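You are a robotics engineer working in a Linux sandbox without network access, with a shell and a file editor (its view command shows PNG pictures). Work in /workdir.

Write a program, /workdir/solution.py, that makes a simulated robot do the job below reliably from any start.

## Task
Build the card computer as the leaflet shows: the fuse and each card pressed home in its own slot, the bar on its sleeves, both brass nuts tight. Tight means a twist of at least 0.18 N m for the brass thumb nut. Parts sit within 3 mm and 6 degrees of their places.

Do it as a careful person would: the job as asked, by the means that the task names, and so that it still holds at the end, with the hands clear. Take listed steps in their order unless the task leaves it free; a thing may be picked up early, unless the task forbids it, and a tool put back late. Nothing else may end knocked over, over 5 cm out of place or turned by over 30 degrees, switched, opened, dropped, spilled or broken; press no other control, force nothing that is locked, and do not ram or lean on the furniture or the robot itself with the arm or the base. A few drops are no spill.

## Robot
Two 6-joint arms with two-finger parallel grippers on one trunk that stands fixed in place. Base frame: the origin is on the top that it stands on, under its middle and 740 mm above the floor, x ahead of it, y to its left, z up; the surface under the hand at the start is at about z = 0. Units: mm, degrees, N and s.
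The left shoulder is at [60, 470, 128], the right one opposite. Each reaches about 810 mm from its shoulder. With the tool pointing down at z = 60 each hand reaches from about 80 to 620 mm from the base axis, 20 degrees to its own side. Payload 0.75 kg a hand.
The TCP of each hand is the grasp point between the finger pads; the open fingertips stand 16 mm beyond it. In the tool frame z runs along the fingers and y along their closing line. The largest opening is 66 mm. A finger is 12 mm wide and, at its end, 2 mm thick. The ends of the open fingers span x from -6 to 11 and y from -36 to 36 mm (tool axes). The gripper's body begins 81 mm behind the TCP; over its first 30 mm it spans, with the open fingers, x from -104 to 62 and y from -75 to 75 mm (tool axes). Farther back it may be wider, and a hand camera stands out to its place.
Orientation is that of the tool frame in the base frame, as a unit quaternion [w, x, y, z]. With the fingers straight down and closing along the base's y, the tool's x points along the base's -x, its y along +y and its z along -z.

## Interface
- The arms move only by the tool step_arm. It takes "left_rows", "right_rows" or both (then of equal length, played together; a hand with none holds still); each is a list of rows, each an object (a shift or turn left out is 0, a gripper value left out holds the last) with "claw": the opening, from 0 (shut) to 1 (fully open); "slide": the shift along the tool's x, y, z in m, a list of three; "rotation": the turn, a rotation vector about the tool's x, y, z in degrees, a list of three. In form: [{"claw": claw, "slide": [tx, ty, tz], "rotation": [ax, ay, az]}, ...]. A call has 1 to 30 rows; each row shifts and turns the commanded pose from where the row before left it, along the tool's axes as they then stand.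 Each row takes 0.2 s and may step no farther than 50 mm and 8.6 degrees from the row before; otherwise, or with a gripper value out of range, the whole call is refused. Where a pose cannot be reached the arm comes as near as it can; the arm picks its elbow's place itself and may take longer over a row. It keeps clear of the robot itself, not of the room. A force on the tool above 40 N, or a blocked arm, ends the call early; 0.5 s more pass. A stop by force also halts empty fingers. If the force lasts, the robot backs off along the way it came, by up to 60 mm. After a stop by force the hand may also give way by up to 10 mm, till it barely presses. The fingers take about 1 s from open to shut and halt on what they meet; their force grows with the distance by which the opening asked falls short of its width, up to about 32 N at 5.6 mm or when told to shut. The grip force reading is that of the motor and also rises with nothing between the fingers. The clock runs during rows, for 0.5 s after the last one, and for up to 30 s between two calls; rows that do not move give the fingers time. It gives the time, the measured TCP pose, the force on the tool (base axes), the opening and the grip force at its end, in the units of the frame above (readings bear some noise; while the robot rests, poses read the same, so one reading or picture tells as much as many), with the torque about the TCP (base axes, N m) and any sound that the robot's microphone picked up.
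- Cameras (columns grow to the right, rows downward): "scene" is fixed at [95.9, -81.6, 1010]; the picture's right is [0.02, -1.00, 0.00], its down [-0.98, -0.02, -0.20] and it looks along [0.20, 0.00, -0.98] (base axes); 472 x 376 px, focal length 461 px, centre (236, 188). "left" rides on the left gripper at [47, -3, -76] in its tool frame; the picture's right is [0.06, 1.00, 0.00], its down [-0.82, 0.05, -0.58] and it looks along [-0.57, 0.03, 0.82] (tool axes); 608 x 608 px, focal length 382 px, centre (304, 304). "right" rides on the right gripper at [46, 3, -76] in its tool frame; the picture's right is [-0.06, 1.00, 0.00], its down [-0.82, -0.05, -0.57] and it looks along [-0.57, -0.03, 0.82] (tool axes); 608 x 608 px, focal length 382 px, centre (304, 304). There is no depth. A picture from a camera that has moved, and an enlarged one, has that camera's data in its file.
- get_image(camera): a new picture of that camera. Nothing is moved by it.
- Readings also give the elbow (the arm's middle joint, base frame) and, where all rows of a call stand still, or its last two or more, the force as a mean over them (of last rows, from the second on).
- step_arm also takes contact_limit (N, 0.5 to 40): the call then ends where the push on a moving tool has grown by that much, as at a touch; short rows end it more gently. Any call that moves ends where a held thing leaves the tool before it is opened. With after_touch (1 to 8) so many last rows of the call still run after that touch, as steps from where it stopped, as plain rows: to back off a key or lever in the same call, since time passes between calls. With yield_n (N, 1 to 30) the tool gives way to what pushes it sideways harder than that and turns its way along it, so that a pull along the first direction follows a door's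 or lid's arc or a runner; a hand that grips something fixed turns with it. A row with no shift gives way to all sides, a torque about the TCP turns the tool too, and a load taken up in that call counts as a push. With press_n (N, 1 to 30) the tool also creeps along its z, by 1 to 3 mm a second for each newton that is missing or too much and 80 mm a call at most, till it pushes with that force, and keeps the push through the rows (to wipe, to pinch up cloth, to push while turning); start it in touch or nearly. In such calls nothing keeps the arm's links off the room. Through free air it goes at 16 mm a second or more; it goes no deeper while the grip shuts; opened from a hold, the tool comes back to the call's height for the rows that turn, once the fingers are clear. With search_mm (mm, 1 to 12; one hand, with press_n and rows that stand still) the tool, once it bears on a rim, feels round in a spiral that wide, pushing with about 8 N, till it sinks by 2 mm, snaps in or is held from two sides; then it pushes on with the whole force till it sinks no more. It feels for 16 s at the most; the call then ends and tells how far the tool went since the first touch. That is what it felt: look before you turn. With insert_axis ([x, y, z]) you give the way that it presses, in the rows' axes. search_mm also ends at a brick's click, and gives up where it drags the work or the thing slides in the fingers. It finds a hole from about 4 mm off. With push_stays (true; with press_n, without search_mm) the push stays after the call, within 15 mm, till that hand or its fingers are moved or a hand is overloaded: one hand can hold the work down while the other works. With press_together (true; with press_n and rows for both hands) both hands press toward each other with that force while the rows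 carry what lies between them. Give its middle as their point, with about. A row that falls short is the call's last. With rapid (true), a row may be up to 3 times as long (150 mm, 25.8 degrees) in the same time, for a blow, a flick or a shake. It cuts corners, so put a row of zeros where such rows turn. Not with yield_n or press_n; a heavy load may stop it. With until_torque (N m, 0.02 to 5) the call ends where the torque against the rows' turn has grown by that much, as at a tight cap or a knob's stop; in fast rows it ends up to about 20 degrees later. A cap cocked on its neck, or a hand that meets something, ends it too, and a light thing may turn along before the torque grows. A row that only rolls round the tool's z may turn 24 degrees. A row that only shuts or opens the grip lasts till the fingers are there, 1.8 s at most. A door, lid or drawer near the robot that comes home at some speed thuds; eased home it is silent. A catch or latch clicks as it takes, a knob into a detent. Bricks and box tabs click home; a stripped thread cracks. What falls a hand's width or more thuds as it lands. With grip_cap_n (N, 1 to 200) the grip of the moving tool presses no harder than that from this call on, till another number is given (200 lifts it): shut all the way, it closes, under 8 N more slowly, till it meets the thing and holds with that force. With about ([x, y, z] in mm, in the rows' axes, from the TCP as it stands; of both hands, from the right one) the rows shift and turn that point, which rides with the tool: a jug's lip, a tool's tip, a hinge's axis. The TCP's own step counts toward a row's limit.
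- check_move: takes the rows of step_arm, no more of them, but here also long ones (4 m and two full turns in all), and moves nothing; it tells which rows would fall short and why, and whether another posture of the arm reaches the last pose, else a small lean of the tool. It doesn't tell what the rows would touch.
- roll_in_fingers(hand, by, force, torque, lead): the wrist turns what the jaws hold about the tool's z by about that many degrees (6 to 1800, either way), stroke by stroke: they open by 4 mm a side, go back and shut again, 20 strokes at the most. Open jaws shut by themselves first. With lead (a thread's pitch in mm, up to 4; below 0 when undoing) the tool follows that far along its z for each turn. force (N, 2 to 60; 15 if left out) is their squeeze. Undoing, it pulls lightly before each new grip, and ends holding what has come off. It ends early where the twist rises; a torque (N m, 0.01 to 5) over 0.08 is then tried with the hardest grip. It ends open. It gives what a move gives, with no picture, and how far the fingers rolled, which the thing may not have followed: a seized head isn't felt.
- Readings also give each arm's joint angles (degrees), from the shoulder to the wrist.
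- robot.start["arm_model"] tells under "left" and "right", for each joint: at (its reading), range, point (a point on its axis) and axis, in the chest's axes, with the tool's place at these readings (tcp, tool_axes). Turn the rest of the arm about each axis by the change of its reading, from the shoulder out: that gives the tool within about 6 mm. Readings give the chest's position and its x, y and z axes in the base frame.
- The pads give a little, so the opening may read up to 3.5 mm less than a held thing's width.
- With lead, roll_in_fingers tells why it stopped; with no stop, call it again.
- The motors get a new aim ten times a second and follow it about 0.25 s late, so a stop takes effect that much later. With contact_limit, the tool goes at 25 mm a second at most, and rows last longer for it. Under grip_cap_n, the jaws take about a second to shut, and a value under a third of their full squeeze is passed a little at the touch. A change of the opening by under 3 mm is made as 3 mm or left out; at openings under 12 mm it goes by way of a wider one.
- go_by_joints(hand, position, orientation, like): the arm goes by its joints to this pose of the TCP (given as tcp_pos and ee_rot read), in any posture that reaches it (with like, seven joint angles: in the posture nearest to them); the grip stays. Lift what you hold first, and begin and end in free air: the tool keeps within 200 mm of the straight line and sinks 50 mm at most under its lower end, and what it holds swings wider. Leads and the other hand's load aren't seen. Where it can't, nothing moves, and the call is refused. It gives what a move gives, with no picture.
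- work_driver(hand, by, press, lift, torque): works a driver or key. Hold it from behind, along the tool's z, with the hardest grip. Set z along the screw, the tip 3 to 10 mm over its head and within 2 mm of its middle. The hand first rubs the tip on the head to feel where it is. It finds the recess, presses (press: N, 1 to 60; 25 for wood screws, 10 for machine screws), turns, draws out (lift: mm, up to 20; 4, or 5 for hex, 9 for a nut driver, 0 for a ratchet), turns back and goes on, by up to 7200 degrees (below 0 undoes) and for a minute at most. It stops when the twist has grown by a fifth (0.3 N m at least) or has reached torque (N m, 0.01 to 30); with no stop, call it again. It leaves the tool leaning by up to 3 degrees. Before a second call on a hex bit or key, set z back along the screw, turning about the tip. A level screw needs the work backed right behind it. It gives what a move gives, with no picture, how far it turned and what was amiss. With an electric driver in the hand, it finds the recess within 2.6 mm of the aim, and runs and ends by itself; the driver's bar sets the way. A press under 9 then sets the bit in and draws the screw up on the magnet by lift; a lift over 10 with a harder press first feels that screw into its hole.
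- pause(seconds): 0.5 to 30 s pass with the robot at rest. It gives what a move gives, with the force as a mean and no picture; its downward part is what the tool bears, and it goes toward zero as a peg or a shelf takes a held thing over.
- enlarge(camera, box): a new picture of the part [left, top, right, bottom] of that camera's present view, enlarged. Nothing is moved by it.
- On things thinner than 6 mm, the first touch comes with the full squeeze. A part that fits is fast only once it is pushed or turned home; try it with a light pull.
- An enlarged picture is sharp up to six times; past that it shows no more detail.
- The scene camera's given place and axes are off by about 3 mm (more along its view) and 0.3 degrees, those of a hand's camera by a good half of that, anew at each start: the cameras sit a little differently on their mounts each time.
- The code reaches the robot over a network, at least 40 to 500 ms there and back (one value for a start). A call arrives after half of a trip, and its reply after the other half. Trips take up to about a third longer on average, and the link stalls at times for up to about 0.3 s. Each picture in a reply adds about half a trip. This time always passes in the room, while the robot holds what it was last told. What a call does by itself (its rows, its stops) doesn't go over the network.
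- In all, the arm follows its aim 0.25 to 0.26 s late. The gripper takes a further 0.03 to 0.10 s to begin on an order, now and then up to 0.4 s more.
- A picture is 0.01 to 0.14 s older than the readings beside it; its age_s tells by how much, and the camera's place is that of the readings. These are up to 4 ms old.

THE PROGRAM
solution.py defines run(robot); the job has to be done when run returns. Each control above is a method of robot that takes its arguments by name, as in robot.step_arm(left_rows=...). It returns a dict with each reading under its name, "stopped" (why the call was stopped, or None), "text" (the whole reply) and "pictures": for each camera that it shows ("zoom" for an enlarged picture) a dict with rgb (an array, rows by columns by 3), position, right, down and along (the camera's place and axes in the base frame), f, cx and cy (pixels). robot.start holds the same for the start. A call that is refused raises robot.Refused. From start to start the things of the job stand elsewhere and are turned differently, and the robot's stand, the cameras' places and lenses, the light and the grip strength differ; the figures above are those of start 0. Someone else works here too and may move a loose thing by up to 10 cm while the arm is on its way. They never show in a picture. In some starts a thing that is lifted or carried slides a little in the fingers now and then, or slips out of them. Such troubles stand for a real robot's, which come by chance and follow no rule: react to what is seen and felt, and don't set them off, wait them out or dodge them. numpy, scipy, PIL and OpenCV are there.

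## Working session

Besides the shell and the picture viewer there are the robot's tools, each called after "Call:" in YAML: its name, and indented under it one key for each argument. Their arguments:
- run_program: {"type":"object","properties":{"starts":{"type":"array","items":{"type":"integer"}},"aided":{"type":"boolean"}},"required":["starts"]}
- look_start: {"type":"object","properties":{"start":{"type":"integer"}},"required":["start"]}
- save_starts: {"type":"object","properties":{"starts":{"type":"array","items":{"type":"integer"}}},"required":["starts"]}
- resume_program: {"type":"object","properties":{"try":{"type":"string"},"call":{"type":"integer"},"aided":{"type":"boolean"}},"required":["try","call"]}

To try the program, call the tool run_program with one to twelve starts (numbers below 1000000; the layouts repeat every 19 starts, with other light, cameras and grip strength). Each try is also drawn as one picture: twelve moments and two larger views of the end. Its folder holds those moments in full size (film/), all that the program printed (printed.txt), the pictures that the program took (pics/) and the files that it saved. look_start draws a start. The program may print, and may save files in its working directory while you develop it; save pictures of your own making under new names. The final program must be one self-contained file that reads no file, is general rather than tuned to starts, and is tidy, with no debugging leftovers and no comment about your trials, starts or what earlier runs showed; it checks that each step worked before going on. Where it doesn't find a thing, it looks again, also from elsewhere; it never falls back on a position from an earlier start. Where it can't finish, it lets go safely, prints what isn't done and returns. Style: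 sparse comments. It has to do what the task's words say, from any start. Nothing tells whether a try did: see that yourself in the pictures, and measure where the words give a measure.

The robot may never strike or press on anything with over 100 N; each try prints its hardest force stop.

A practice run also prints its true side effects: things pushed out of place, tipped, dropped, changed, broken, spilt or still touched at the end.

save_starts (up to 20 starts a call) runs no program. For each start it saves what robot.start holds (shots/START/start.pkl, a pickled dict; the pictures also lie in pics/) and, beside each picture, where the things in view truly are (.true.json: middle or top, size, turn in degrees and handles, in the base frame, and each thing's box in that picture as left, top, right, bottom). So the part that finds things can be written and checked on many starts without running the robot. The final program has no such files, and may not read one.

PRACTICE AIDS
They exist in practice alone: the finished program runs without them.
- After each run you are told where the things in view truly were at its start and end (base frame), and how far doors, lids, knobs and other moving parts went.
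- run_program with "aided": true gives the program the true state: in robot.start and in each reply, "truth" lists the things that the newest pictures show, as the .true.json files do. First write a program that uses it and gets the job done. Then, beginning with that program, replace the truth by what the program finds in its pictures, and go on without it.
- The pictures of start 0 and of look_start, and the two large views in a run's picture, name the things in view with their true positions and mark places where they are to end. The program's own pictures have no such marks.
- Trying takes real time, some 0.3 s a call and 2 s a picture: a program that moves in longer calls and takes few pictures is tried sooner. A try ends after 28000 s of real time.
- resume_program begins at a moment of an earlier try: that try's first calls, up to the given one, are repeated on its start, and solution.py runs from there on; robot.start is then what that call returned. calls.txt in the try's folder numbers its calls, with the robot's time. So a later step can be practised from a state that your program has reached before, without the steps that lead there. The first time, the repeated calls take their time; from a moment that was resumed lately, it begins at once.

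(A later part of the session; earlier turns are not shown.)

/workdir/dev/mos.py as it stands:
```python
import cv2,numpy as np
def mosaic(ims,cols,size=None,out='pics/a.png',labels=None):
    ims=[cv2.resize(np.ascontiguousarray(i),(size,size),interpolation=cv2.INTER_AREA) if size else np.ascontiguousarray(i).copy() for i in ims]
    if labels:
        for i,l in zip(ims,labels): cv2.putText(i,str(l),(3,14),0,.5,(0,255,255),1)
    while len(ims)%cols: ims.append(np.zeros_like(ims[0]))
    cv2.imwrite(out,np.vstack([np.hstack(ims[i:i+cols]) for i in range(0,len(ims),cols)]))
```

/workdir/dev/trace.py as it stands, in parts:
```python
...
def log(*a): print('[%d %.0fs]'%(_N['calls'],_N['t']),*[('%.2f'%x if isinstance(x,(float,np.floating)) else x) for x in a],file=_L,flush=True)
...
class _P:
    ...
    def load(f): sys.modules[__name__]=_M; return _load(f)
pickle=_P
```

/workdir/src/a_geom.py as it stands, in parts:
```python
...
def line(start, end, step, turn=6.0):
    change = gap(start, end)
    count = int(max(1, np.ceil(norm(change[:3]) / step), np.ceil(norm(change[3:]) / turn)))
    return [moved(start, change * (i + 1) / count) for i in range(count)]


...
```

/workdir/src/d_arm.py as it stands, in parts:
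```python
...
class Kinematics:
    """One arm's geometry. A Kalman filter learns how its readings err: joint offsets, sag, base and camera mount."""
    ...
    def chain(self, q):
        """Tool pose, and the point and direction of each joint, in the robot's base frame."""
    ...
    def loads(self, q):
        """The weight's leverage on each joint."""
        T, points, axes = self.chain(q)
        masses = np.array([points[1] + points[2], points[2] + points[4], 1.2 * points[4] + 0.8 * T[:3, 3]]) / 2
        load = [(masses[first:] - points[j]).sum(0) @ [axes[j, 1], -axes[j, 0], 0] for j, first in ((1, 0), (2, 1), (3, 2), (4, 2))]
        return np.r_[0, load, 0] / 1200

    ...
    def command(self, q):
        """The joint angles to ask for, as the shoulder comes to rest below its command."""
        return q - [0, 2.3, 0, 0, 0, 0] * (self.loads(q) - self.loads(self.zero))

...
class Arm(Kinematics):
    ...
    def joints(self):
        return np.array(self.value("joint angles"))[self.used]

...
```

Call:
run_program:
  starts: [0,1,3,4,5,7,8,9,11,13,16,18]

```text
start 0: the program ran to its end; ended at 1445 s after 870 calls; force stops 0; side effects: none; picture: runs/035_start0/film.png
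truly, at the start (base frame, mm): holding bar middle [342.0, -220.0, 18.0], turned -92.0 degrees; spacer sleeve middle [456.0, 163.0, 46.0], turned 95.0 degrees; spacer sleeve middle [459.0, 117.0, 46.0], turned 95.0 degrees; processor card middle [327.0, 99.0, 44.0], turned -80.0 degrees; memory card middle [232.0, 83.0, 44.0], turned -80.0 degrees; program card middle [390.0, 110.0, 44.0], turned -80.0 degrees; video card middle [264.0, 88.0, 44.0], turned -80.0 degrees; sound card middle [359.0, 105.0, 44.0], turned -80.0 degrees; serial card middle [296.0, 94.0, 44.0], turned -80.0 degrees; green blade fuse middle [402.0, -17.0, 5.0], turned 1.0 degrees; brass thumb nut middle [102.0, -83.0, 7.0], turned -34.0 degrees; brass thumb nut middle [203.0, -318.0, 7.0], turned 169.0 degrees; pink card holder middle [312.0, 97.0, 18.0], turned -80.0 degrees; black thumb nut middle [335.0, 255.0, 79.0], turned -90.0 degrees; pink peg holder middle [460.0, 113.0, 13.0], turned -85.0 degrees; pink bar rest middle [342.0, -220.0, 7.0], turned -92.0 degrees
truly, at the end (base frame, mm): holding bar middle [342.0, -220.0, 18.0], turned -92.0 degrees; spacer sleeve middle [456.0, 163.0, 46.0], turned 95.0 degrees; spacer sleeve middle [459.0, 117.0, 46.0], turned 95.0 degrees; processor card middle [260.0, -97.0, 52.0], turned -90.0 degrees; memory card middle [292.0, -97.0, 53.0], turned -90.0 degrees; program card middle [324.0, -97.0, 53.0], turned -90.0 degrees; video card middle [356.0, -98.0, 52.0], turned -90.0 degrees; sound card middle [388.0, -98.0, 53.0], turned -90.0 degrees; serial card middle [420.0, -97.0, 52.0], turned -90.0 degrees; green blade fuse middle [402.0, -17.0, 5.0], turned 1.0 degrees; brass thumb nut middle [102.0, -83.0, 7.0], turned -34.0 degrees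; brass thumb nut middle [203.0, -318.0, 7.0], turned 169.0 degrees; black thumb nut middle [335.0, 371.0, 79.0], turned -90.0 degrees; burnt regulator module middle [290.0, 463.0, 29.0], turned -90.0 degrees; pink module holder middle [285.0, 466.0, 11.0], turned -90.0 degrees; power supply cover middle [335.0, 313.0, 53.0], turned -90.0 degrees
Trouble: the processor card doesn't go home.
Trouble: the fuse is not where it was.
Trouble: the fuse is out of reach.
Trouble: the fuse is out of reach.
Trouble: the fuse is out of reach.
Trouble: the fuse is out of reach.
Trouble: the fuse is out of reach.
Stopped: the fuse was given up.
Not done: fuse, sleeve, sleeve, bar, nut, nut.

start 1: the program ran to its end; ended at 2215 s after 1341 calls; force stops 1, the hardest at 40 N; side effects: none; picture: runs/035_start1/film.png
truly, at the start (base frame, mm): holding bar middle [282.0, -267.0, 18.0], turned -89.0 degrees; spacer sleeve middle [382.0, 119.0, 46.0], turned 74.0 degrees; spacer sleeve middle [369.0, 74.0, 46.0], turned 74.0 degrees; processor card middle [231.0, 17.0, 44.0], turned -92.0 degrees; memory card middle [135.0, 20.0, 44.0], turned -92.0 degrees; program card middle [295.0, 14.0, 44.0], turned -92.0 degrees; video card middle [167.0, 19.0, 44.0], turned -92.0 degrees; sound card middle [263.0, 15.0, 44.0], turned -92.0 degrees; serial card middle [199.0, 18.0, 44.0], turned -92.0 degrees; green blade fuse middle [444.0, -149.0, 4.0], turned -174.0 degrees; brass thumb nut middle [420.0, -356.0, 7.0], turned 129.0 degrees; brass thumb nut middle [236.0, -366.0, 7.0], turned 38.0 degrees; black thumb nut middle [285.0, 321.0, 79.0], turned -90.0 degrees; red scrap tray middle [355.0, 432.0, 14.0], turned -90.0 degrees; pink bar rest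 middle [282.0, -267.0, 7.0], turned -89.0 degrees; burnt regulator module middle [240.0, 412.0, 29.0], turned -90.0 degrees
truly, at the end (base frame, mm): holding bar middle [282.0, -267.0, 18.0], turned -89.0 degrees; spacer sleeve middle [374.0, 166.0, 10.0], turned 6.0 degrees; spacer sleeve middle [402.0, -148.0, 50.0], turned 100.0 degrees; processor card middle [210.0, -147.0, 52.0], turned -90.0 degrees; memory card middle [242.0, -147.0, 52.0], turned -90.0 degrees; program card middle [274.0, -147.0, 52.0], turned -90.0 degrees; video card middle [306.0, -147.0, 52.0], turned -90.0 degrees; sound card middle [338.0, -147.0, 52.0], turned -90.0 degrees; serial card middle [370.0, -147.0, 52.0], turned -90.0 degrees; brass thumb nut middle [420.0, -356.0, 7.0], turned 129.0 degrees; brass thumb nut middle [236.0, -366.0, 7.0], turned 38.0 degrees; black thumb nut middle [285.0, 321.0, 79.0], turned -90.0 degrees; burnt regulator module middle [240.0, 412.0, 29.0], turned -90.0 degrees; pink module holder middle [235.0, 415.0, 11.0], turned -90.0 degrees; power supply cover middle [285.0, 263.0, 53.0], turned -90.0 degrees; black thumb nut middle [285.0, 205.0, 79.0], turned -90.0 degrees
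Trouble: the processor card doesn't go home.
Trouble: the processor card is not where it was.
Trouble: the processor card doesn't go home.
Trouble: the processor card doesn't go home.
Trouble: no clear way for the right arm.
Trouble: the sleeve cannot be found.
Trouble: the sleeve cannot be found.
Trouble: the sleeve cannot be found.
Trouble: the sleeve cannot be found.
Trouble: the sleeve cannot be found.
Stopped: the sleeve was given up.
Not done: sleeve, bar, nut, nut.

start 3: the program ran to its end; ended at 1672 s after 1109 calls; force stops 0; side effects: none; picture: runs/035_start3/film.png
truly, at the start (base frame, mm): holding bar middle [265.0, -229.0, 18.0], turned -101.0 degrees; spacer sleeve middle [440.0, 161.0, 46.0], turned 107.0 degrees; spacer sleeve middle [454.0, 117.0, 46.0], turned 107.0 degrees; processor card middle [315.0, 86.0, 44.0], turned -94.0 degrees; memory card middle [219.0, 93.0, 44.0], turned -94.0 degrees; program card middle [379.0, 81.0, 44.0], turned -94.0 degrees; video card middle [251.0, 91.0, 44.0], turned -94.0 degrees; sound card middle [347.0, 84.0, 44.0], turned -94.0 degrees; serial card middle [283.0, 89.0, 44.0], turned -94.0 degrees; green blade fuse middle [470.0, 225.0, 4.0], turned 41.0 degrees; brass thumb nut middle [427.0, -343.0, 7.0], turned -11.0 degrees; brass thumb nut middle [362.0, -336.0, 7.0], turned 25.0 degrees; black thumb nut middle [335.0, 255.0, 79.0], turned -90.0 degrees; power supply cover middle [335.0, 313.0, 53.0], turned -90.0 degrees; pink card holder middle [300.0, 87.0, 18.0], turned -94.0 degrees; black thumb nut middle [335.0, 371.0, 79.0], turned -90.0 degrees
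truly, at the end (base frame, mm): holding bar middle [265.0, -229.0, 18.0], turned -101.0 degrees; spacer sleeve middle [440.0, 161.0, 46.0], turned 107.0 degrees; spacer sleeve middle [454.0, 117.0, 46.0], turned 107.0 degrees; processor card middle [260.0, -97.0, 52.0], turned -90.0 degrees; memory card middle [292.0, -97.0, 52.0], turned -90.0 degrees; program card middle [378.0, 82.0, 44.0], turned -94.0 degrees; video card middle [356.0, -98.0, 52.0], turned -90.0 degrees; sound card middle [388.0, -97.0, 52.0], turned -90.0 degrees; serial card middle [420.0, -98.0, 53.0], turned -90.0 degrees; green blade fuse middle [470.0, 225.0, 4.0], turned 41.0 degrees; brass thumb nut middle [427.0, -343.0, 7.0], turned -11.0 degrees; brass thumb nut middle [362.0, -336.0, 7.0], turned 25.0 degrees; black thumb nut middle [335.0, 371.0, 79.0], turned -90.0 degrees; burnt regulator module middle [290.0, 463.0, 29.0], turned -90.0 degrees; power supply cover middle [335.0, 313.0, 53.0], turned -90.0 degrees; black thumb nut middle [335.0, 255.0, 79.0], turned -90.0 degrees
Trouble: the memory card doesn't go home.
Trouble: the memory card doesn't show in its place.
Trouble: the memory card doesn't show in its place.
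Trouble: the memory card doesn't show in its place.
Trouble: the memory card doesn't go home.
Trouble: the memory card doesn't go home.
Stopped: the memory card was given up.
Not done: memory card, program card, fuse, sleeve, sleeve, bar, nut, nut.

start 4: the program ran to its end; ended at 1903 s after 1263 calls; force stops 0; side effects: none; picture: runs/035_start4/film.png
truly, at the start (base frame, mm): holding bar middle [291.0, -296.0, 18.0], turned -93.0 degrees; spacer sleeve middle [399.0, 63.0, 46.0], turned 92.0 degrees; spacer sleeve middle [401.0, 18.0, 46.0], turned 92.0 degrees; processor card middle [286.0, 27.0, 44.0], turned -90.0 degrees; memory card middle [190.0, 26.0, 44.0], turned -90.0 degrees; program card middle [350.0, 27.0, 44.0], turned -90.0 degrees; video card middle [222.0, 26.0, 44.0], turned -90.0 degrees; sound card middle [318.0, 27.0, 44.0], turned -90.0 degrees; serial card middle [254.0, 26.0, 44.0], turned -90.0 degrees; green blade fuse middle [96.0, -46.0, 4.0], turned 127.0 degrees; brass thumb nut middle [82.0, -187.0, 7.0], turned -146.0 degrees; brass thumb nut middle [141.0, -370.0, 7.0], turned 73.0 degrees; pink card holder middle [271.0, 27.0, 18.0], turned -90.0 degrees; black thumb nut middle [285.0, 205.0, 79.0], turned -90.0 degrees; pink peg holder middle [401.0, 14.0, 13.0], turned -88.0 degrees; power supply cover middle [285.0, 263.0, 53.0], turned -90.0 degrees
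truly, at the end (base frame, mm): holding bar middle [235.0, -55.0, 78.0], turned -29.0 degrees; spacer sleeve middle [178.0, -148.0, 50.0], turned -37.0 degrees; spacer sleeve middle [402.0, -147.0, 50.0], turned 174.0 degrees; processor card middle [210.0, -147.0, 52.0], turned -90.0 degrees; memory card middle [242.0, -147.0, 52.0], turned -90.0 degrees; program card middle [274.0, -148.0, 53.0], turned -90.0 degrees; video card middle [306.0, -149.0, 62.0], turned -90.0 degrees; sound card middle [338.0, -147.0, 52.0], turned -90.0 degrees; serial card middle [370.0, -148.0, 52.0], turned -90.0 degrees; green blade fuse middle [178.0, -190.0, 31.0], turned 90.0 degrees; brass thumb nut middle [82.0, -187.0, 7.0], turned -146.0 degrees; brass thumb nut middle [141.0, -370.0, 7.0], turned 73.0 degrees; black thumb nut middle [285.0, 321.0, 79.0], turned -90.0 degrees; burnt regulator module middle [240.0, 412.0, 29.0], turned -90.0 degrees; pink module holder middle [235.0, 415.0, 11.0], turned -90.0 degrees; power supply cover middle [285.0, 263.0, 53.0], turned -90.0 degrees
Trouble: no clear way for the left arm.
Trouble: no clear way for the left arm.
Trouble: no clear way for the right arm.
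Trouble: the sleeve is not where it was.
Trouble: the sleeve is not where it was.
Trouble: the sleeve is not where it was.
Trouble: the right arm was stopped on its way (stopped in row 5 (right hand): the held thing left the tool; the commanded pose is now the measured one).
Trouble: the bar cannot be found.
Trouble: the bar cannot be found.
Trouble: the bar cannot be found.
Trouble: the bar cannot be found.
Trouble: the bar cannot be found.
Stopped: the bar was given up.
Not done: bar, nut, nut.

start 5: the program ran to its end; ended at 589 s after 408 calls; force stops 0; side effects: cc memory is still touched; picture: runs/035_start5/film.png
truly, at the start (base frame, mm): holding bar middle [188.0, -288.0, 18.0], turned -97.0 degrees; spacer sleeve middle [346.0, 112.0, 46.0], turned 89.0 degrees; spacer sleeve middle [345.0, 66.0, 46.0], turned 89.0 degrees; processor card middle [212.0, 14.0, 44.0], turned -88.0 degrees; memory card middle [116.0, 10.0, 44.0], turned -88.0 degrees; program card middle [276.0, 16.0, 44.0], turned -88.0 degrees; video card middle [148.0, 11.0, 44.0], turned -88.0 degrees; sound card middle [244.0, 15.0, 44.0], turned -88.0 degrees; serial card middle [180.0, 13.0, 44.0], turned -88.0 degrees; green blade fuse middle [195.0, 113.0, 4.0], turned 161.0 degrees; brass thumb nut middle [15.0, -331.0, 7.0], turned -169.0 degrees; brass thumb nut middle [84.0, -167.0, 7.0], turned -34.0 degrees; pink peg holder middle [345.0, 62.0, 13.0], turned -91.0 degrees; black thumb nut middle [235.0, 205.0, 79.0], turned -90.0 degrees; computer leaflet middle [521.0, -206.0, 133.0], turned -100.0 degrees; pink bar rest middle [188.0, -288.0, 7.0], turned -97.0 degrees
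truly, at the end (base frame, mm): holding bar middle [188.0, -288.0, 18.0], turned -97.0 degrees; spacer sleeve middle [346.0, 112.0, 46.0], turned 89.0 degrees; spacer sleeve middle [345.0, 66.0, 46.0], turned 89.0 degrees; processor card middle [160.0, -147.0, 52.0], turned -90.0 degrees; memory card middle [119.0, 0.0, 348.0], turned -86.0 degrees; program card middle [278.0, 14.0, 44.0], turned -88.0 degrees; video card middle [256.0, -147.0, 52.0], turned -90.0 degrees; sound card middle [288.0, -147.0, 52.0], turned -90.0 degrees; serial card middle [320.0, -147.0, 52.0], turned -90.0 degrees; green blade fuse middle [195.0, 113.0, 4.0], turned 161.0 degrees; brass thumb nut middle [15.0, -331.0, 7.0], turned -169.0 degrees; brass thumb nut middle [84.0, -167.0, 7.0], turned -34.0 degrees; pink bar rest middle [188.0, -288.0, 7.0], turned -97.0 degrees; black thumb nut middle [235.0, 205.0, 79.0], turned -90.0 degrees; pink card holder middle [199.0, 11.0, 18.0], turned -88.0 degrees; joystick cover middle [163.0, -752.0, 24.0], turned -93.0 degrees
Trouble: no clear way for the left arm.
Trouble: no clear way for the left arm.
Trouble: no clear way for the left arm.
Trouble: no clear way for the left arm.
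Trouble: no clear way for the left arm.
Trouble: no clear way for the left arm.
Stopped: the memory card was given up.
Not done: memory card, program card, fuse, sleeve, sleeve, bar, nut, nut.

start 7: the program ran to its end; ended at 1705 s after 1086 calls; force stops 0; side effects: none; picture: runs/035_start7/film.png
truly, at the start (base frame, mm): holding bar middle [352.0, -353.0, 18.0], turned -97.0 degrees; spacer sleeve middle [393.0, -12.0, 46.0], turned 112.0 degrees; processor card middle [231.0, -32.0, 44.0], turned -86.0 degrees; memory card middle [135.0, -39.0, 44.0], turned -86.0 degrees; program card middle [294.0, -28.0, 44.0], turned -86.0 degrees; video card middle [167.0, -37.0, 44.0], turned -86.0 degrees; sound card middle [263.0, -30.0, 44.0], turned -86.0 degrees; serial card middle [199.0, -34.0, 44.0], turned -86.0 degrees; green blade fuse middle [542.0, -28.0, 4.0], turned -160.0 degrees; brass thumb nut middle [128.0, -186.0, 7.0], turned 82.0 degrees; brass thumb nut middle [133.0, -352.0, 7.0], turned 138.0 degrees; burnt regulator module middle [290.0, 363.0, 29.0], turned -90.0 degrees; black thumb nut middle [335.0, 271.0, 79.0], turned -90.0 degrees; pink module holder middle [285.0, 366.0, 11.0], turned -90.0 degrees; pink bar rest middle [352.0, -353.0, 7.0], turned -97.0 degrees; red scrap tray middle [405.0, 383.0, 14.0], turned -90.0 degrees
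truly, at the end (base frame, mm): holding bar middle [339.0, -198.0, 94.0], turned -90.0 degrees; spacer sleeve middle [452.0, -197.0, 50.0], turned 164.0 degrees; spacer sleeve middle [228.0, -197.0, 50.0], turned -41.0 degrees; processor card middle [260.0, -197.0, 52.0], turned -90.0 degrees; memory card middle [292.0, -197.0, 52.0], turned -90.0 degrees; program card middle [324.0, -197.0, 52.0], turned -90.0 degrees; video card middle [356.0, -197.0, 52.0], turned -90.0 degrees; sound card middle [388.0, -197.0, 52.0], turned -90.0 degrees; serial card middle [420.0, -197.0, 52.0], turned -90.0 degrees; green blade fuse middle [228.0, -240.0, 31.0], turned 90.0 degrees; brass thumb nut middle [228.0, -197.0, 105.0], turned 2.0 degrees; brass thumb nut middle [452.0, -197.0, 105.0], turned 69.0 degrees; burnt regulator module middle [290.0, 363.0, 29.0], turned -90.0 degrees; black thumb nut middle [335.0, 271.0, 79.0], turned -90.0 degrees; pink module holder middle [285.0, 366.0, 11.0], turned -90.0 degrees; pink bar rest middle [352.0, -353.0, 7.0], turned -97.0 degrees
Trouble: no clear way for the left arm.
Trouble: the nut is not where it was.
The computer is built.

start 8: the program ran to its end; ended at 2043 s after 1151 calls; force stops 0; side effects: none; picture: runs/035_start8/film.png
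truly, at the start (base frame, mm): holding bar middle [263.0, -217.0, 18.0], turned -91.0 degrees; spacer sleeve middle [464.0, 154.0, 46.0], turned 96.0 degrees; spacer sleeve middle [470.0, 109.0, 46.0], turned 96.0 degrees; processor card middle [336.0, 74.0, 44.0], turned -86.0 degrees; memory card middle [240.0, 68.0, 44.0], turned -86.0 degrees; program card middle [400.0, 78.0, 44.0], turned -86.0 degrees; video card middle [272.0, 70.0, 44.0], turned -86.0 degrees; sound card middle [368.0, 76.0, 44.0], turned -86.0 degrees; serial card middle [304.0, 72.0, 44.0], turned -86.0 degrees; green blade fuse middle [110.0, -21.0, 4.0], turned 118.0 degrees; brass thumb nut middle [167.0, -321.0, 7.0], turned -83.0 degrees; brass thumb nut middle [367.0, -296.0, 7.0], turned -103.0 degrees; pink card holder middle [321.0, 73.0, 18.0], turned -86.0 degrees; black thumb nut middle [335.0, 255.0, 79.0], turned -90.0 degrees; pink peg holder middle [470.0, 105.0, 13.0], turned -84.0 degrees; pink bar rest middle [263.0, -217.0, 7.0], turned -91.0 degrees
truly, at the end (base frame, mm): holding bar middle [263.0, -217.0, 18.0], turned -91.0 degrees; spacer sleeve middle [464.0, 154.0, 46.0], turned 96.0 degrees; spacer sleeve middle [470.0, 109.0, 46.0], turned 96.0 degrees; processor card middle [260.0, -97.0, 52.0], turned -90.0 degrees; memory card middle [292.0, -97.0, 52.0], turned -90.0 degrees; program card middle [324.0, -97.0, 52.0], turned -90.0 degrees; video card middle [356.0, -98.0, 52.0], turned -90.0 degrees; sound card middle [388.0, -98.0, 52.0], turned -90.0 degrees; serial card middle [420.0, -97.0, 52.0], turned -90.0 degrees; green blade fuse middle [228.0, -139.0, 31.0], turned 90.0 degrees; brass thumb nut middle [167.0, -321.0, 7.0], turned -83.0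 degrees; brass thumb nut middle [367.0, -296.0, 7.0], turned -103.0 degrees; black thumb nut middle [335.0, 371.0, 79.0], turned -90.0 degrees; burnt regulator module middle [290.0, 463.0, 29.0], turned -90.0 degrees; power supply cover middle [335.0, 313.0, 53.0], turned -90.0 degrees; black thumb nut middle [335.0, 255.0, 79.0], turned -90.0 degrees
Trouble: no clear way for the right arm.
Trouble: the sleeve is not where it was.
Trouble: the sleeve is not where it was.
Trouble: the sleeve is not where it was.
Trouble: the sleeve is not where it was.
Trouble: the sleeve is not where it was.
Trouble: the sleeve is not where it was.
Stopped: the sleeve was given up.
Not done: sleeve, sleeve, bar, nut, nut.

start 9: the program ran to its end; ended at 1600 s after 856 calls; force stops 0; side effects: none; picture: runs/035_start9/film.png
truly, at the start (base frame, mm): holding bar middle [325.0, -229.0, 18.0], turned -88.0 degrees; spacer sleeve middle [422.0, 175.0, 46.0], turned 92.0 degrees; spacer sleeve middle [423.0, 129.0, 46.0], turned 92.0 degrees; processor card middle [232.0, 50.0, 44.0], turned -89.0 degrees; memory card middle [136.0, 48.0, 44.0], turned -89.0 degrees; program card middle [296.0, 51.0, 44.0], turned -89.0 degrees; video card middle [168.0, 49.0, 44.0], turned -89.0 degrees; sound card middle [264.0, 51.0, 44.0], turned -89.0 degrees; serial card middle [200.0, 49.0, 44.0], turned -89.0 degrees; green blade fuse middle [395.0, -188.0, 5.0], turned 111.0 degrees; brass thumb nut middle [278.0, -319.0, 7.0], turned 110.0 degrees; brass thumb nut middle [80.0, -206.0, 7.0], turned 149.0 degrees; black thumb nut middle [335.0, 255.0, 79.0], turned -90.0 degrees; pink peg holder middle [423.0, 125.0, 13.0], turned -88.0 degrees; pink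 card holder middle [217.0, 50.0, 18.0], turned -89.0 degrees; power supply cover middle [335.0, 313.0, 53.0], turned -90.0 degrees
truly, at the end (base frame, mm): holding bar middle [325.0, -230.0, 18.0], turned -88.0 degrees; spacer sleeve middle [422.0, 175.0, 46.0], turned 92.0 degrees; spacer sleeve middle [423.0, 129.0, 46.0], turned 92.0 degrees; processor card middle [260.0, -97.0, 52.0], turned -90.0 degrees; memory card middle [292.0, -97.0, 52.0], turned -90.0 degrees; program card middle [324.0, -98.0, 53.0], turned -90.0 degrees; video card middle [356.0, -97.0, 52.0], turned -90.0 degrees; sound card middle [388.0, -97.0, 52.0], turned -90.0 degrees; serial card middle [420.0, -97.0, 52.0], turned -90.0 degrees; green blade fuse middle [155.0, -330.0, 4.0], turned 149.0 degrees; brass thumb nut middle [278.0, -319.0, 7.0], turned 110.0 degrees; brass thumb nut middle [80.0, -206.0, 7.0], turned 149.0 degrees; black thumb nut middle [335.0, 371.0, 79.0], turned -90.0 degrees; burnt regulator module middle [290.0, 463.0, 29.0], turned -90.0 degrees; power supply cover middle [335.0, 313.0, 53.0], turned -90.0 degrees; black thumb nut middle [335.0, 255.0, 79.0], turned -90.0 degrees
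Trouble: the fuse is out of reach.
Trouble: the fuse is out of reach.
Trouble: the fuse is out of reach.
Trouble: the fuse is not where it was.
Trouble: the fuse is not where it was.
Trouble: no clear way for the right arm.
Stopped: the fuse was given up.
Not done: fuse, sleeve, sleeve, bar, nut, nut.

start 11: the program ran to its end; ended at 2116 s after 1468 calls; force stops 0; side effects: none; picture: runs/035_start11/film.png
truly, at the start (base frame, mm): holding bar middle [290.0, -323.0, 18.0], turned -90.0 degrees; spacer sleeve middle [356.0, 22.0, 46.0], turned 109.0 degrees; spacer sleeve middle [371.0, -22.0, 46.0], turned 109.0 degrees; processor card middle [221.0, 3.0, 44.0], turned -104.0 degrees; memory card middle [127.0, 26.0, 44.0], turned -104.0 degrees; program card middle [283.0, -12.0, 44.0], turned -104.0 degrees; video card middle [159.0, 18.0, 44.0], turned -104.0 degrees; sound card middle [252.0, -4.0, 44.0], turned -104.0 degrees; serial card middle [190.0, 11.0, 44.0], turned -104.0 degrees; green blade fuse middle [396.0, -376.0, 4.0], turned 21.0 degrees; brass thumb nut middle [101.0, -283.0, 7.0], turned -16.0 degrees; brass thumb nut middle [137.0, -189.0, 7.0], turned 24.0 degrees; red scrap tray middle [355.0, 382.0, 14.0], turned -90.0 degrees; black thumb nut middle [285.0, 271.0, 79.0], turned -90.0 degrees; pink bar rest middle [290.0, -323.0, 7.0], turned -90.0 degrees; power supply leaflet middle [564.0, 262.0, 133.0], turned -90.0 degrees
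truly, at the end (base frame, mm): holding bar middle [290.0, -323.0, 18.0], turned -90.0 degrees; spacer sleeve middle [402.0, 9.0, 10.0], turned 75.0 degrees; spacer sleeve middle [402.0, -198.0, 50.0], turned -129.0 degrees; processor card middle [210.0, -197.0, 52.0], turned -90.0 degrees; memory card middle [242.0, -198.0, 53.0], turned -90.0 degrees; program card middle [274.0, -197.0, 52.0], turned -90.0 degrees; video card middle [306.0, -197.0, 52.0], turned -90.0 degrees; sound card middle [338.0, -197.0, 52.0], turned -90.0 degrees; serial card middle [370.0, -198.0, 52.0], turned -90.0 degrees; green blade fuse middle [178.0, -239.0, 30.0], turned 90.0 degrees; brass thumb nut middle [101.0, -283.0, 7.0], turned -16.0 degrees; brass thumb nut middle [137.0, -189.0, 7.0], turned 24.0 degrees; burnt regulator module middle [240.0, 362.0, 29.0], turned -90.0 degrees; black thumb nut middle [285.0, 271.0, 79.0], turned -90.0 degrees; pink module holder middle [235.0, 365.0, 11.0], turned -90.0 degrees; power supply cover middle [285.0, 213.0, 53.0], turned -90.0 degrees
Trouble: the fuse is not where it was.
Trouble: the sleeve doesn't go in.
Trouble: the sleeve doesn't go in.
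Trouble: the sleeve cannot be found.
Trouble: the sleeve cannot be found.
Trouble: the sleeve cannot be found.
Trouble: the sleeve cannot be found.
Stopped: the sleeve was given up.
Not done: sleeve, bar, nut, nut.

start 13: the program ran to its end; ended at 1414 s after 998 calls; force stops 0; side effects: none; picture: runs/035_start13/film.png
truly, at the start (base frame, mm): holding bar middle [366.0, -251.0, 18.0], turned -73.0 degrees; spacer sleeve middle [456.0, 140.0, 46.0], turned 87.0 degrees; spacer sleeve middle [454.0, 94.0, 46.0], turned 87.0 degrees; processor card middle [318.0, 107.0, 44.0], turned -71.0 degrees; memory card middle [227.0, 76.0, 44.0], turned -71.0 degrees; program card middle [378.0, 128.0, 44.0], turned -71.0 degrees; video card middle [257.0, 87.0, 44.0], turned -71.0 degrees; sound card middle [348.0, 117.0, 44.0], turned -71.0 degrees; serial card middle [287.0, 97.0, 44.0], turned -71.0 degrees; green blade fuse middle [457.0, -27.0, 8.0], turned 166.0 degrees; brass thumb nut middle [121.0, -236.0, 7.0], turned -126.0 degrees; brass thumb nut middle [176.0, -92.0, 7.0], turned 63.0 degrees; black thumb nut middle [335.0, 255.0, 79.0], turned -90.0 degrees; pink card holder middle [304.0, 102.0, 18.0], turned -71.0 degrees; pink bar rest middle [366.0, -251.0, 7.0], turned -73.0 degrees; pink peg holder middle [454.0, 90.0, 13.0], turned -93.0 degrees
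truly, at the end (base frame, mm): holding bar middle [366.0, -251.0, 18.0], turned -73.0 degrees; spacer sleeve middle [456.0, 140.0, 46.0], turned 87.0 degrees; spacer sleeve middle [454.0, 94.0, 46.0], turned 87.0 degrees; processor card middle [317.0, 108.0, 44.0], turned -71.0 degrees; memory card middle [226.0, 77.0, 44.0], turned -71.0 degrees; program card middle [377.0, 129.0, 44.0], turned -71.0 degrees; video card middle [356.0, -98.0, 52.0], turned -90.0 degrees; sound card middle [388.0, -97.0, 52.0], turned -90.0 degrees; serial card middle [287.0, 98.0, 44.0], turned -71.0 degrees; green blade fuse middle [457.0, -27.0, 8.0], turned 166.0 degrees; brass thumb nut middle [121.0, -236.0, 7.0], turned -126.0 degrees; brass thumb nut middle [176.0, -92.0, 7.0], turned 63.0 degrees; black thumb nut middle [335.0, 371.0, 79.0], turned -90.0 degrees; burnt regulator module middle [290.0, 463.0, 29.0], turned -90.0 degrees; power supply cover middle [335.0, 313.0, 53.0], turned -90.0 degrees; black thumb nut middle [335.0, 255.0, 79.0], turned -90.0 degrees
Trouble: the sound card doesn't go home.
Trouble: the sound card doesn't go home.
Trouble: the sound card doesn't go home.
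Trouble: the sound card doesn't go home.
Trouble: the sound card doesn't go home.
Trouble: the sound card doesn't go home.
Stopped: the sound card was given up.
Not done: sound card, serial card, processor card, memory card, program card, fuse, sleeve, sleeve, bar, nut, nut.

start 16: the program ran to its end; ended at 371 s after 169 calls; force stops 0; side effects: none; picture: runs/035_start16/film.png
truly, at the start (base frame, mm): holding bar middle [336.0, -360.0, 18.0], turned -99.0 degrees; spacer sleeve middle [426.0, 53.0, 46.0], turned 100.0 degrees; spacer sleeve middle [434.0, 8.0, 46.0], turned 100.0 degrees; processor card middle [276.0, -17.0, 44.0], turned -106.0 degrees; memory card middle [184.0, 10.0, 44.0], turned -106.0 degrees; program card middle [338.0, -35.0, 44.0], turned -106.0 degrees; video card middle [215.0, 1.0, 44.0], turned -106.0 degrees; sound card middle [307.0, -26.0, 44.0], turned -106.0 degrees; serial card middle [246.0, -8.0, 44.0], turned -106.0 degrees; green blade fuse middle [452.0, -178.0, 14.0], turned -113.0 degrees; brass thumb nut middle [161.0, -171.0, 7.0], turned -91.0 degrees; brass thumb nut middle [118.0, -303.0, 7.0], turned 145.0 degrees; red scrap tray middle [405.0, 382.0, 14.0], turned -90.0 degrees; pink bar rest middle [336.0, -360.0, 7.0], turned -99.0 degrees; burnt regulator module middle [290.0, 362.0, 29.0], turned -90.0 degrees; black thumb nut middle [335.0, 271.0, 79.0], turned -90.0 degrees
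truly, at the end (base frame, mm): holding bar middle [336.0, -360.0, 18.0], turned -99.0 degrees; spacer sleeve middle [426.0, 53.0, 46.0], turned 100.0 degrees; spacer sleeve middle [434.0, 8.0, 46.0], turned 100.0 degrees; processor card middle [276.0, -17.0, 44.0], turned -106.0 degrees; memory card middle [184.0, 10.0, 44.0], turned -106.0 degrees; program card middle [338.0, -35.0, 44.0], turned -106.0 degrees; video card middle [215.0, 1.0, 44.0], turned -106.0 degrees; sound card middle [307.0, -26.0, 44.0], turned -106.0 degrees; serial card middle [246.0, -8.0, 44.0], turned -106.0 degrees; green blade fuse middle [452.0, -178.0, 14.0], turned -113.0 degrees; brass thumb nut middle [161.0, -171.0, 7.0], turned -91.0 degrees; brass thumb nut middle [118.0, -303.0, 7.0], turned 145.0 degrees; burnt regulator module middle [290.0, 362.0, 29.0], turned -90.0 degrees; black thumb nut middle [335.0, 271.0, 79.0], turned -90.0 degrees; pink module holder middle [285.0, 365.0, 11.0], turned -90.0 degrees; pink bar rest middle [336.0, -360.0, 7.0], turned -99.0 degrees
Trouble: the fuse is out of reach.
Trouble: the fuse is out of reach.
Trouble: the fuse is out of reach.
Trouble: the fuse is out of reach.
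Trouble: the fuse is out of reach.
Trouble: the fuse is out of reach.
Stopped: the fuse was given up.
Not done: video card, sound card, serial card, processor card, memory card, program card, fuse, sleeve, sleeve, bar, nut, nut.

start 18: the program ran to its end; ended at 796 s after 517 calls; force stops 0; side effects: none; picture: runs/035_start18/film.png
truly, at the start (base frame, mm): holding bar middle [271.0, -279.0, 18.0], turned -98.0 degrees; spacer sleeve middle [331.0, 140.0, 46.0], turned 91.0 degrees; spacer sleeve middle [332.0, 94.0, 46.0], turned 91.0 degrees; processor card middle [190.0, 30.0, 44.0], turned -96.0 degrees; memory card middle [95.0, 40.0, 44.0], turned -96.0 degrees; program card middle [254.0, 24.0, 44.0], turned -96.0 degrees; video card middle [127.0, 37.0, 44.0], turned -96.0 degrees; sound card middle [222.0, 27.0, 44.0], turned -96.0 degrees; serial card middle [158.0, 33.0, 44.0], turned -96.0 degrees; green blade fuse middle [385.0, 176.0, 4.0], turned 99.0 degrees; brass thumb nut middle [82.0, -187.0, 7.0], turned -161.0 degrees; brass thumb nut middle [101.0, -77.0, 7.0], turned 34.0 degrees; black thumb nut middle [285.0, 205.0, 79.0], turned -90.0 degrees; pink peg holder middle [332.0, 90.0, 13.0], turned -89.0 degrees; pink bar rest middle [271.0, -279.0, 7.0], turned -98.0 degrees; power supply cover middle [285.0, 263.0, 53.0], turned -90.0 degrees
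truly, at the end (base frame, mm): holding bar middle [271.0, -279.0, 18.0], turned -98.0 degrees; spacer sleeve middle [331.0, 140.0, 46.0], turned 91.0 degrees; spacer sleeve middle [332.0, 94.0, 46.0], turned 91.0 degrees; processor card middle [210.0, -147.0, 52.0], turned -90.0 degrees; memory card middle [95.0, 41.0, 44.0], turned -96.0 degrees; program card middle [254.0, 25.0, 44.0], turned -96.0 degrees; video card middle [306.0, -147.0, 52.0], turned -90.0 degrees; sound card middle [338.0, -147.0, 52.0], turned -90.0 degrees; serial card middle [370.0, -148.0, 52.0], turned -90.0 degrees; green blade fuse middle [385.0, 176.0, 4.0], turned 99.0 degrees; brass thumb nut middle [82.0, -187.0, 7.0], turned -161.0 degrees; brass thumb nut middle [101.0, -77.0, 7.0], turned 34.0 degrees; black thumb nut middle [285.0, 321.0, 79.0], turned -90.0 degrees; burnt regulator module middle [240.0, 412.0, 29.0], turned -90.0 degrees; pink module holder middle [235.0, 415.0, 11.0], turned -90.0 degrees; power supply cover middle [285.0, 263.0, 53.0], turned -90.0 degrees
Trouble: no clear way for the right arm.
Trouble: no clear way for the right arm.
Trouble: no clear way for the right arm.
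Trouble: the memory card cannot be found.
Trouble: no clear way for the right arm.
Trouble: no clear way for the right arm.
Stopped: the memory card was given up.
Not done: memory card, program card, fuse, sleeve, sleeve, bar, nut, nut.
```

```bash
cd /workdir; cat > dev/lg.sh <<'E'
#!/bin/bash
# lg.sh run pattern before after [max] [width]: log lines round the first matches
grep -v '  search' /workdir/runs/$1/log.txt | sed 's/  */ /g; s/\[ /[/g' | grep -m${5:-1} -B${3:-5} -A${4:-3} -E "$2" | cut -c1-${6:-170}
E
chmod +x dev/lg.sh; for s in 0 1 3 4 5 7 8 9 11 13 16 18; do echo -n "$s: "; grep -E '  home|PRESS|FETCH' runs/035_start$s/log.txt | awk '{if($3=="FETCH")printf "| %s ",substr($4,1,4); else if($3=="PRESS")printf "P "; else printf "%s ",$5}'; echo; done | cut -c1-330; grep -h TEXT runs/035_start*/log.txt | cut -d' ' -f3- | sed 's/  */ /g' | cut -c1-100 | sort | uniq -c | sort -rn | head
```

```text
0: | vide 0.8 | soun 0.6 | seri 0.9 P -0.2 | proc 6.8 P 7.2 P 7.8 P 6.4 P 2.6 P 1.1 P -0.2 | memo 0.5 | prog 0.8 | fuse | fuse | fuse | fuse | fuse | fuse 
1: | vide 0.4 | soun 0.0 | seri 1.2 P -0.4 | proc 6.6 P 7.0 P 7.2 P 10.4 | proc P 9.9 P 1.1 P 1.1 P 1.0 P 2.2 P 6.1 P 0.9 P 2.4 P 3.0 P 3.2 P -0.5 | memo 0.2 | prog -0.3 | fuse | fuse -0.5 | slee -0.3 | slee 
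3: | vide 0.5 | soun 0.0 | seri 0.6 | proc 2.2 P 0.2 | memo 6.6 P 6.8 P 6.4 P 3.5 P P 5.7 P 3.6 P P 3.0 P P 4.7 P 4.0 P 4.7 P 3.4 P 3.7 P 7.4 P 3.8 P 3.9 
4: | vide -6.4 | soun -0.4 | seri 0.3 | proc 2.1 P 0.5 | memo | memo 0.3 | prog 0.5 | fuse | fuse 0.3 | slee | slee | slee | slee | slee 0.7 | slee 0.7 | bar 
5: | vide 0.2 | soun 0.1 | seri 1.3 P -0.1 | proc 1.8 P -0.2 | memo 
7: | vide 0.1 | soun -0.2 | seri 0.6 | proc 0.6 | memo -0.4 | prog -0.6 | fuse | fuse | fuse -0.3 | slee 0.5 | slee -9.3 | bar -0.2 | nut | nut -0.0 | nut -0.6 
8: | vide 0.7 | soun 0.4 | seri 6.6 P 4.8 P 5.3 P 0.5 | proc 4.9 P 1.3 P 2.5 P 0.6 | memo 1.3 P 0.5 | prog 1.1 P -0.2 | fuse | fuse | fuse -0.4 | slee | slee | slee | slee | slee | slee 
9: | vide 0.4 | soun 0.5 | seri 0.2 | proc 2.1 P 1.3 P -0.1 | memo 0.5 | prog 0.3 | fuse | fuse | fuse | fuse | fuse | fuse 
11: | vide 0.6 | soun -0.9 | seri 0.3 | proc 1.2 P 0.1 | memo 0.6 | prog -0.2 | fuse | fuse -0.3 | slee -0.5 | slee | slee 
13: | vide 0.9 | soun 6.2 P 5.5 P 3.2 P 2.9 P 2.0 P 3.0 P 1.9 P 1.3 P 3.8 P 2.5 P 2.4 P 3.2 P 2.3 P 2.1 P 3.4 P 3.0 P 2.8 P 1.9 P 3.1 P 3.5 P 1.8 P 3.5 P 2.9 P 1.1 
16: | fuse | fuse | fuse | fuse | fuse | fuse 
18: | vide 0.2 | soun 0.0 | seri 0.4 | proc 2.7 P 0.5 | memo | memo | memo | memo | memo 
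      7  TEXT right hand out of reach, approached as far as the arm can: row 1 (row 1: the arm would meet th
      3  TEXT right hand out of reach, approached as far as the arm can: row 1 (row 1: the arm can't take th
      2  TEXT right hand out of reach, approached as far as the arm can: row 3 (row 3: the arm would meet th
      2  TEXT left hand out of reach, approached as far as the arm can: row 1 (row 1: the arm can't take tha
      1  TEXT right hand out of reach, approached as far as the arm can: row 7 (row 7: the arm would meet th
      1  TEXT right hand out of reach, approached as far as the arm can: row 5 (row 5: the arm would meet th
      1  TEXT right hand out of reach, approached as far as the arm can: row 5 (row 5: joint 5 at its end (1
      1  TEXT right hand out of reach, approached as far as the arm can: row 24 (row 24: the arm is stretche
      1  TEXT right hand out of reach, approached as far as the arm can: row 2 (row 2: the arm would meet th
      1  TEXT right hand out of reach, approached as far as the arm can: row 17 (row 17: joint 5 at its end 
```

```bash
cd /workdir; dev/lg.sh 035_start4 'home True -6.4' 12 0 1 200; echo; dev/lg.sh 035_start13 'home False 6.2' 7 14 1 200; echo;  dev/lg.sh 035_start0 'home False 6.8' 5 14 1 200
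```

```text
[42 88s] claw 0 10.80 32.80
[49 97s] lift 7 [0.3 0.7 46.3 -1.5 0.6 0.1]
[49 97s] INSERT video card
[52 109s] watch True [-132.1 148. 193.9]
[55 109s] inspect f001 0.84 262 2 held moved [0. -0.1 0.1 -0.3 -0.2 -0.2] at [16.6 -0.6 74.2 0.2 0. 0. ]
[57 114s] settle True 2 [0.7 -0.1 -1. -0.2 -0.2 -0. ]
[60 114s] inspect f002 0.83 263 2 held moved [0.1 -0.1 0. 0.1 0.1 0. ] at [15.5 -0. 56.2 0.1 0.1 -0. ]
[77 133s] lower 17 [-0.4 0.5 -5.9 -0.1 0.1 0.1] left 6.0 F 130/2 124/3 121/-0 121/0 120/6 119/12 117/3 109/2 102/3 97/12 97/15 97/15 97/15 97/17 97/16 97/15 97/10
[95 151s] lower 18 [-0.8 -2.5 13.3 -1.7 1.3 -0. ] left -13.5 F 97/17 96/13 95/18 92/15 91/23 91/26 91/29 90/30 88/31 88/31 85/28 84/26 83/27 82/26 80/27 78/30 77/38 78/-6
[100 157s] lift 4 [0.1 0.8 30.6 -1.1 1. 0.2]
[103 157s] fit f003 0.39 144 2 at [17. 1.1 9.6 0.4 -0.2 1.5]
[103 157s] fit f004 0.46 97 1 at [16.2 -0. 7.4 0.5 0.8 1.1]
[103 157s] home True -6.4

[128 219s] inspect f004 0.73 223 2 held moved [0.3 0. 0.1 0.2 0.3 0.1] at [48.9 2. 57.4 1.7 1.1 -0.2]
[130 224s] settle True 2 [-0.3 0.5 -1.3 0.3 0. 0.2]
[133 224s] inspect f005 0.77 215 2 held moved [-0.2 0.1 -0.3 0. 0.3 0.1] at [48.5 -0.2 57.2 -0. -0.1 -0.3]
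[173 270s] lower 40 [2. -5.6 -7.5 -2.2 -0.3 -0. ] left 5.1 F 118/6 118/1 122/-2 121/-2 120/-2 119/-1 119/8 118/11 118/10 117/8 117/5 113/2 106/-0 96/9 96/10 96/10 96/12 96/10 96/10 96/8 96/11 96/12 96
[196 294s] lower 23 [1.7 -6.1 -6.6 -2.3 -0.6 0.1] left 5.7 F 98/-12 98/-11 98/2 98/-5 98/5 98/7 98/4 97/8 97/8 97/10 96/10 96/11 96/7 96/11 96/12 96/6 96/12 96/11 96/8 96/12 96/14 96/12 97/-20
[200 299s] lift 3 [2.9 0.7 36. -0.4 -1.1 0.9]
[203 299s] fit f006 0.70 180 2 at [48. -0.8 20. -2.7 -0.7 -0.3]
[203 299s] home False 6.2
[203 299s] PRESS sound card
[207 314s] travel miss [-0.3 1.7 -9.8]
[208 315s] claw 0 0.00 20.40
[211 320s] settle True 2 [-0.1 0.3 0.3 -0.1 -0.2 -0. ]
[215 324s] lower 4 [-2. 0.6 1.2 -0.1 0.5 -0.1] left -1.2 F 117/2 113/3 111/12 111/11
[232 342s] lower 17 [5.5 7.7 -6.1 -0.1 0.6 -0.1] left 5.6 F 111/14 111/16 111/18 111/20 111/21 111/23 111/26 111/27 111/30 111/32 111/34 111/35 111/34 111/36 111/36 111/37 111/0
[236 348s] lift 4 [0.1 0.2 29.1 -0.5 0.5 -0.2]
[238 349s] fit f007 0.75 60 1 at [47.9 -1.3 19.3 -0.3 -0.5 -0.3]
[238 349s] home False 5.5
[238 349s] PRESS sound card
[240 353s] claw 0 0.00 20.40
[242 355s] settle True 1 [-0.1 0.2 -1.1 -0.3 -0. 0.2]
[245 359s] lower 3 [-1.1 1.1 -0. 0.1 0.2 -0. ] left 0.0 F 115/3 114/2 112/2
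[259 373s] lower 14 [0.4 1.1 -0.1 -0.3 0.4 -0.2] left -0.3 F 111/9 110/13 110/14 110/17 110/19 110/20 106/17 106/21 106/23 105/26 105/28 105/30 105/34 106/3

[347 540s] lower 30 [1.3 -4. -6.6 -1.2 -0.3 0.2] left 4.1 F 126/2 123/2 123/2 122/1 119/1 118/-2 118/0 116/1 112/4 106/4 99/1 96/6 95/10 95/12 95/12 95/4 95/13 94/9 94/10 94/9 94/8 93/11 93/7 93/13 93
[368 563s] lower 21 [1. -6. -6.3 -0.2 -0.1 0.1] left 5.1 F 95/-2 95/5 95/8 95/10 95/14 94/13 94/14 94/16 94/17 94/18 94/19 94/19 94/22 94/21 94/22 94/22 93/22 93/23 93/25 93/22 95/-10
[369 566s] TEXT left hand out of reach, approached as far as the arm can: row 1 (row 1: the arm can't take that pose from this posture; short by 0.0 mm and 3.0 degrees)
[373 571s] lift 4 [-0.3 0.9 29.2 0. -0.6 0.6]
[376 571s] fit f014 0.77 224 2 at [-79.6 -1. 20.6 -2.8 -1.1 -0.2]
[376 571s] home False 6.8
[376 571s] PRESS processor card
[379 586s] travel miss [-2.8 -6.7 31. ]
[381 592s] claw 0 0.00 25.30
[386 602s] settle True 4 [-0.2 -0.2 2. 0. -0.1 0.1]
[391 608s] lower 5 [-0.5 -0.2 0.7 -0.2 -0. 0. ] left -0.7 F 117/2 114/3 114/3 114/2 112/2
[403 621s] lower 12 [1. 3.3 -6.1 -0.7 0.5 0.3] left 5.5 F 111/13 111/17 111/21 111/22 111/24 111/28 111/30 111/34 111/35 111/35 111/36 111/4
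[407 627s] lift 4 [-0.2 0.6 27.4 -1.5 0.8 0.3]
[409 628s] fit f015 0.81 68 1 at [-79.8 -1.7 21. -2. -1. -0. ]
[409 628s] home False 7.2
[409 628s] PRESS processor card
[411 632s] claw 0 0.00 24.90
[413 635s] settle True 1 [-0.1 -0.5 -1.5 -0.2 -0.1 0.2]
[417 639s] lower 4 [-0.4 0. 1.7 0.2 0.1 -0.2] left -1.7 F 120/1 116/2 114/2 112/0
[429 652s] lower 12 [1.5 2.9 -6.1 0. 0.3 -0. ] left 5.1 F 111/10 111/17 111/19 111/21 111/24 110/26 110/30 110/33 110/35 110/36 110/36 111/2
```

```bash
cd /workdir; grep -h TEXT runs/035_start*/log.txt | grep -o '(row [0-9]*: [^;)]*' | sed 's/(row [0-9]*: //' | sort | uniq -c | sort -rn; cat > dev/k7.py <<'E'
from lib import *
for s in (0,1,4,7,13):
  st=pickle.load(open(f'/workdir/shots/{s}/start.pkl','rb')); d=np.loadtxt(f'/workdir/runs/035_start{s}/joints.txt')
  for side,name in ((0,'right'),(1,'left')):
    K=Kinematics(st,name); X=[];Y=[];L=[]
    for r in d:
        if r[1]==side and not r[2] and abs(r[3:9]-r[9:15]).max()<8:
            T,P,A=K.chain(r[9:15]); tau=(A*(np.cross(T[:3,3]-P,r[15:18])/1000+r[18:21])).sum(1)
            X.append(tau); Y.append(r[3:9]-r[9:15]); L.append(K.loads(r[9:15]))
    X,Y,L=map(np.array,(X,Y,L)); out=[]
    for j in range(6):
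        A=np.c_[X[:,j],np.ones(len(X)),L[:,j]]; c=np.linalg.lstsq(A,Y[:,j],rcond=None)[0]; out.append('%.3f(%.1f %.1f|%.2f)'%(*c,np.std(Y[:,j]-A@c)))
    print(s,name,len(X),*out)
E
cd dev; python3 k7.py
```

```text
     13 the arm would meet the robot's body
      5 the arm can't take that pose from this posture
      3 joint 5 at its end (1 is at the shoulder
      1 the arm is stretched
0 right 433 -0.054(-0.1 0.0|0.30) -0.207(1.0 -1.5|0.61) -0.210(-5.2 13.3|0.42) -0.961(0.1 -0.7|0.35) -0.355(0.0 4.1|0.48) -1.358(-0.1 0.0|0.40)
0 left 154 -0.177(0.3 0.0|0.86) -0.179(0.4 0.7|1.21) -0.257(10.3 -32.6|2.31) 0.347(1.0 190.9|1.47) -0.147(1.7 26.3|2.50) 9.323(1.4 0.0|1.74)
1 right 815 -0.326(0.1 0.0|0.43) -0.223(0.4 -0.9|0.62) -0.256(0.7 -3.8|0.72) -0.692(-0.3 10.5|0.49) -0.363(0.3 3.8|0.55) -0.788(0.3 0.0|0.54)
1 left 156 -0.461(-0.4 0.0|0.29) -0.185(-0.4 -0.2|0.80) -0.180(-5.2 12.2|0.64) -0.550(0.9 -27.6|0.27) -0.064(0.4 -8.2|0.56) -2.511(-0.3 0.0|0.38)
4 right 770 -0.348(-0.1 0.0|0.31) -0.287(0.4 -2.0|0.69) -0.160(-0.0 2.1|0.70) -0.750(0.4 3.5|0.33) -0.333(-0.4 -4.8|0.44) -1.362(-0.1 0.0|0.35)
4 left 109 -0.013(0.5 0.0|0.74) 0.137(0.1 -0.2|0.68) -0.232(1.4 -4.9|0.33) -1.156(-0.4 61.2|0.52) -0.044(0.3 -2.8|0.35) 5.505(0.3 0.0|0.72)
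7 right 694 -0.123(-0.4 0.0|0.39) -0.290(0.7 -1.7|0.82) -0.177(0.6 -1.6|0.70) -0.604(0.4 2.0|0.33) -0.336(0.0 8.8|0.48) -0.605(-0.3 0.0|0.76)
7 left 58 -0.115(-0.3 0.0|0.27) 0.321(-0.3 -1.1|0.68) -0.172(2.7 -7.2|0.36) -0.182(0.5 6.7|0.23) -0.003(-0.1 -6.5|0.34) -3.386(-0.1 0.0|0.32)
13 right 651 -0.071(0.1 0.0|0.27) -0.196(0.8 -1.1|0.54) -0.197(-11.8 29.0|0.63) -0.671(0.1 -4.8|0.22) -0.052(0.6 -62.2|0.66) -1.094(0.2 0.0|0.31)
13 left 123 -0.081(0.0 0.0|0.30) -0.135(0.4 -1.5|0.87) -0.184(-4.1 12.2|0.56) -0.393(-0.2 -17.4|0.35) 0.047(0.1 -15.2|0.50) -2.774(-0.2 0.0|0.43)
```

```bash
cd /workdir/dev; cat > k7.py <<'E'
from lib import *
import matplotlib; matplotlib.use('Agg'); import matplotlib.pyplot as plt
X=[];Y=[];S=[]
for f in glob.glob('/workdir/runs/035_start*/joints.txt'):
  s=int(f.split('start')[1].split('/')[0])
  st=pickle.load(open(f'/workdir/shots/{s}/start.pkl','rb')); d=np.loadtxt(f); Ks=[Kinematics(st,n) for n in('right','left')]
  for r in d:
    if not r[2] and abs(r[3:9]-r[9:15]).max()<8 and r[17]>14:
        K=Ks[int(r[1])]; T,P,A=K.chain(r[9:15]); tau=(A*(np.cross(T[:3,3]-P,r[15:18])/1000+r[18:21])).sum(1)
        X.append(-tau); Y.append(r[3:9]-K.command(r[9:15])); S.append(s)
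X,Y=np.array(X),np.array(Y); fig,ax=plt.subplots(2,3,figsize=(13,7))
for j,a in enumerate(ax.ravel()): a.scatter(X[:,j],Y[:,j],c=S,s=5,cmap='tab20'); a.grid(); a.set_title(f'q{j+1}')
plt.tight_layout(); plt.savefig('/tmp/k.png',dpi=80)
E
python3 k7.py 2>&1 | tail -3
```

```text
    import matplotlib; matplotlib.use('Agg'); import matplotlib.pyplot as plt
    ^^^^^^^^^^^^^^^^^
ModuleNotFoundError: No module named 'matplotlib'
```

```bash
cd /workdir/dev; cat >> lib.py <<'E'
def scatter(pairs,path,cols=3,size=330,groups=None):
    ims=[]
    for title,x,y in pairs:
        im=np.full((size,size,3),255,np.uint8); lo=np.minimum([x.min(),y.min()],0); hi=np.maximum([x.max(),y.max()],0)
        px=lambda a,b:(int(15+(a-lo[0])/(hi[0]-lo[0])*(size-30)),int(size-15-(b-lo[1])/(hi[1]-lo[1])*(size-30)))
        cv2.line(im,px(lo[0],0),px(hi[0],0),(150,)*3); cv2.line(im,px(0,lo[1]),px(0,hi[1]),(150,)*3)
        for i,(a,b) in enumerate(zip(x,y)):
            g=0 if groups is None else int(groups[i]); cv2.circle(im,px(a,b),1,((g*83)%220,(g*151)%200,(g*47+60)%230),-1)
        cv2.putText(im,'%s x%.1f..%.1f y%.1f..%.1f'%(title,lo[0],hi[0],lo[1],hi[1]),(2,12),0,.42,(0,0,0)); ims.append(im)
    while len(ims)%cols: ims.append(ims[0]*0+255)
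    cv2.imwrite(path,np.vstack([np.hstack(ims[i:i+cols]) for i in range(0,len(ims),cols)]))
E
sed -i '/matplotlib/d; /^X,Y=np.array/,$d' k7.py; cat >> k7.py <<'E'
X,Y=np.array(X),np.array(Y); scatter([(f'q{j+1}',X[:,j],Y[:,j]) for j in range(6)],'/tmp/k.png',groups=S)
E
python3 k7.py
```

```text
(no output)
```

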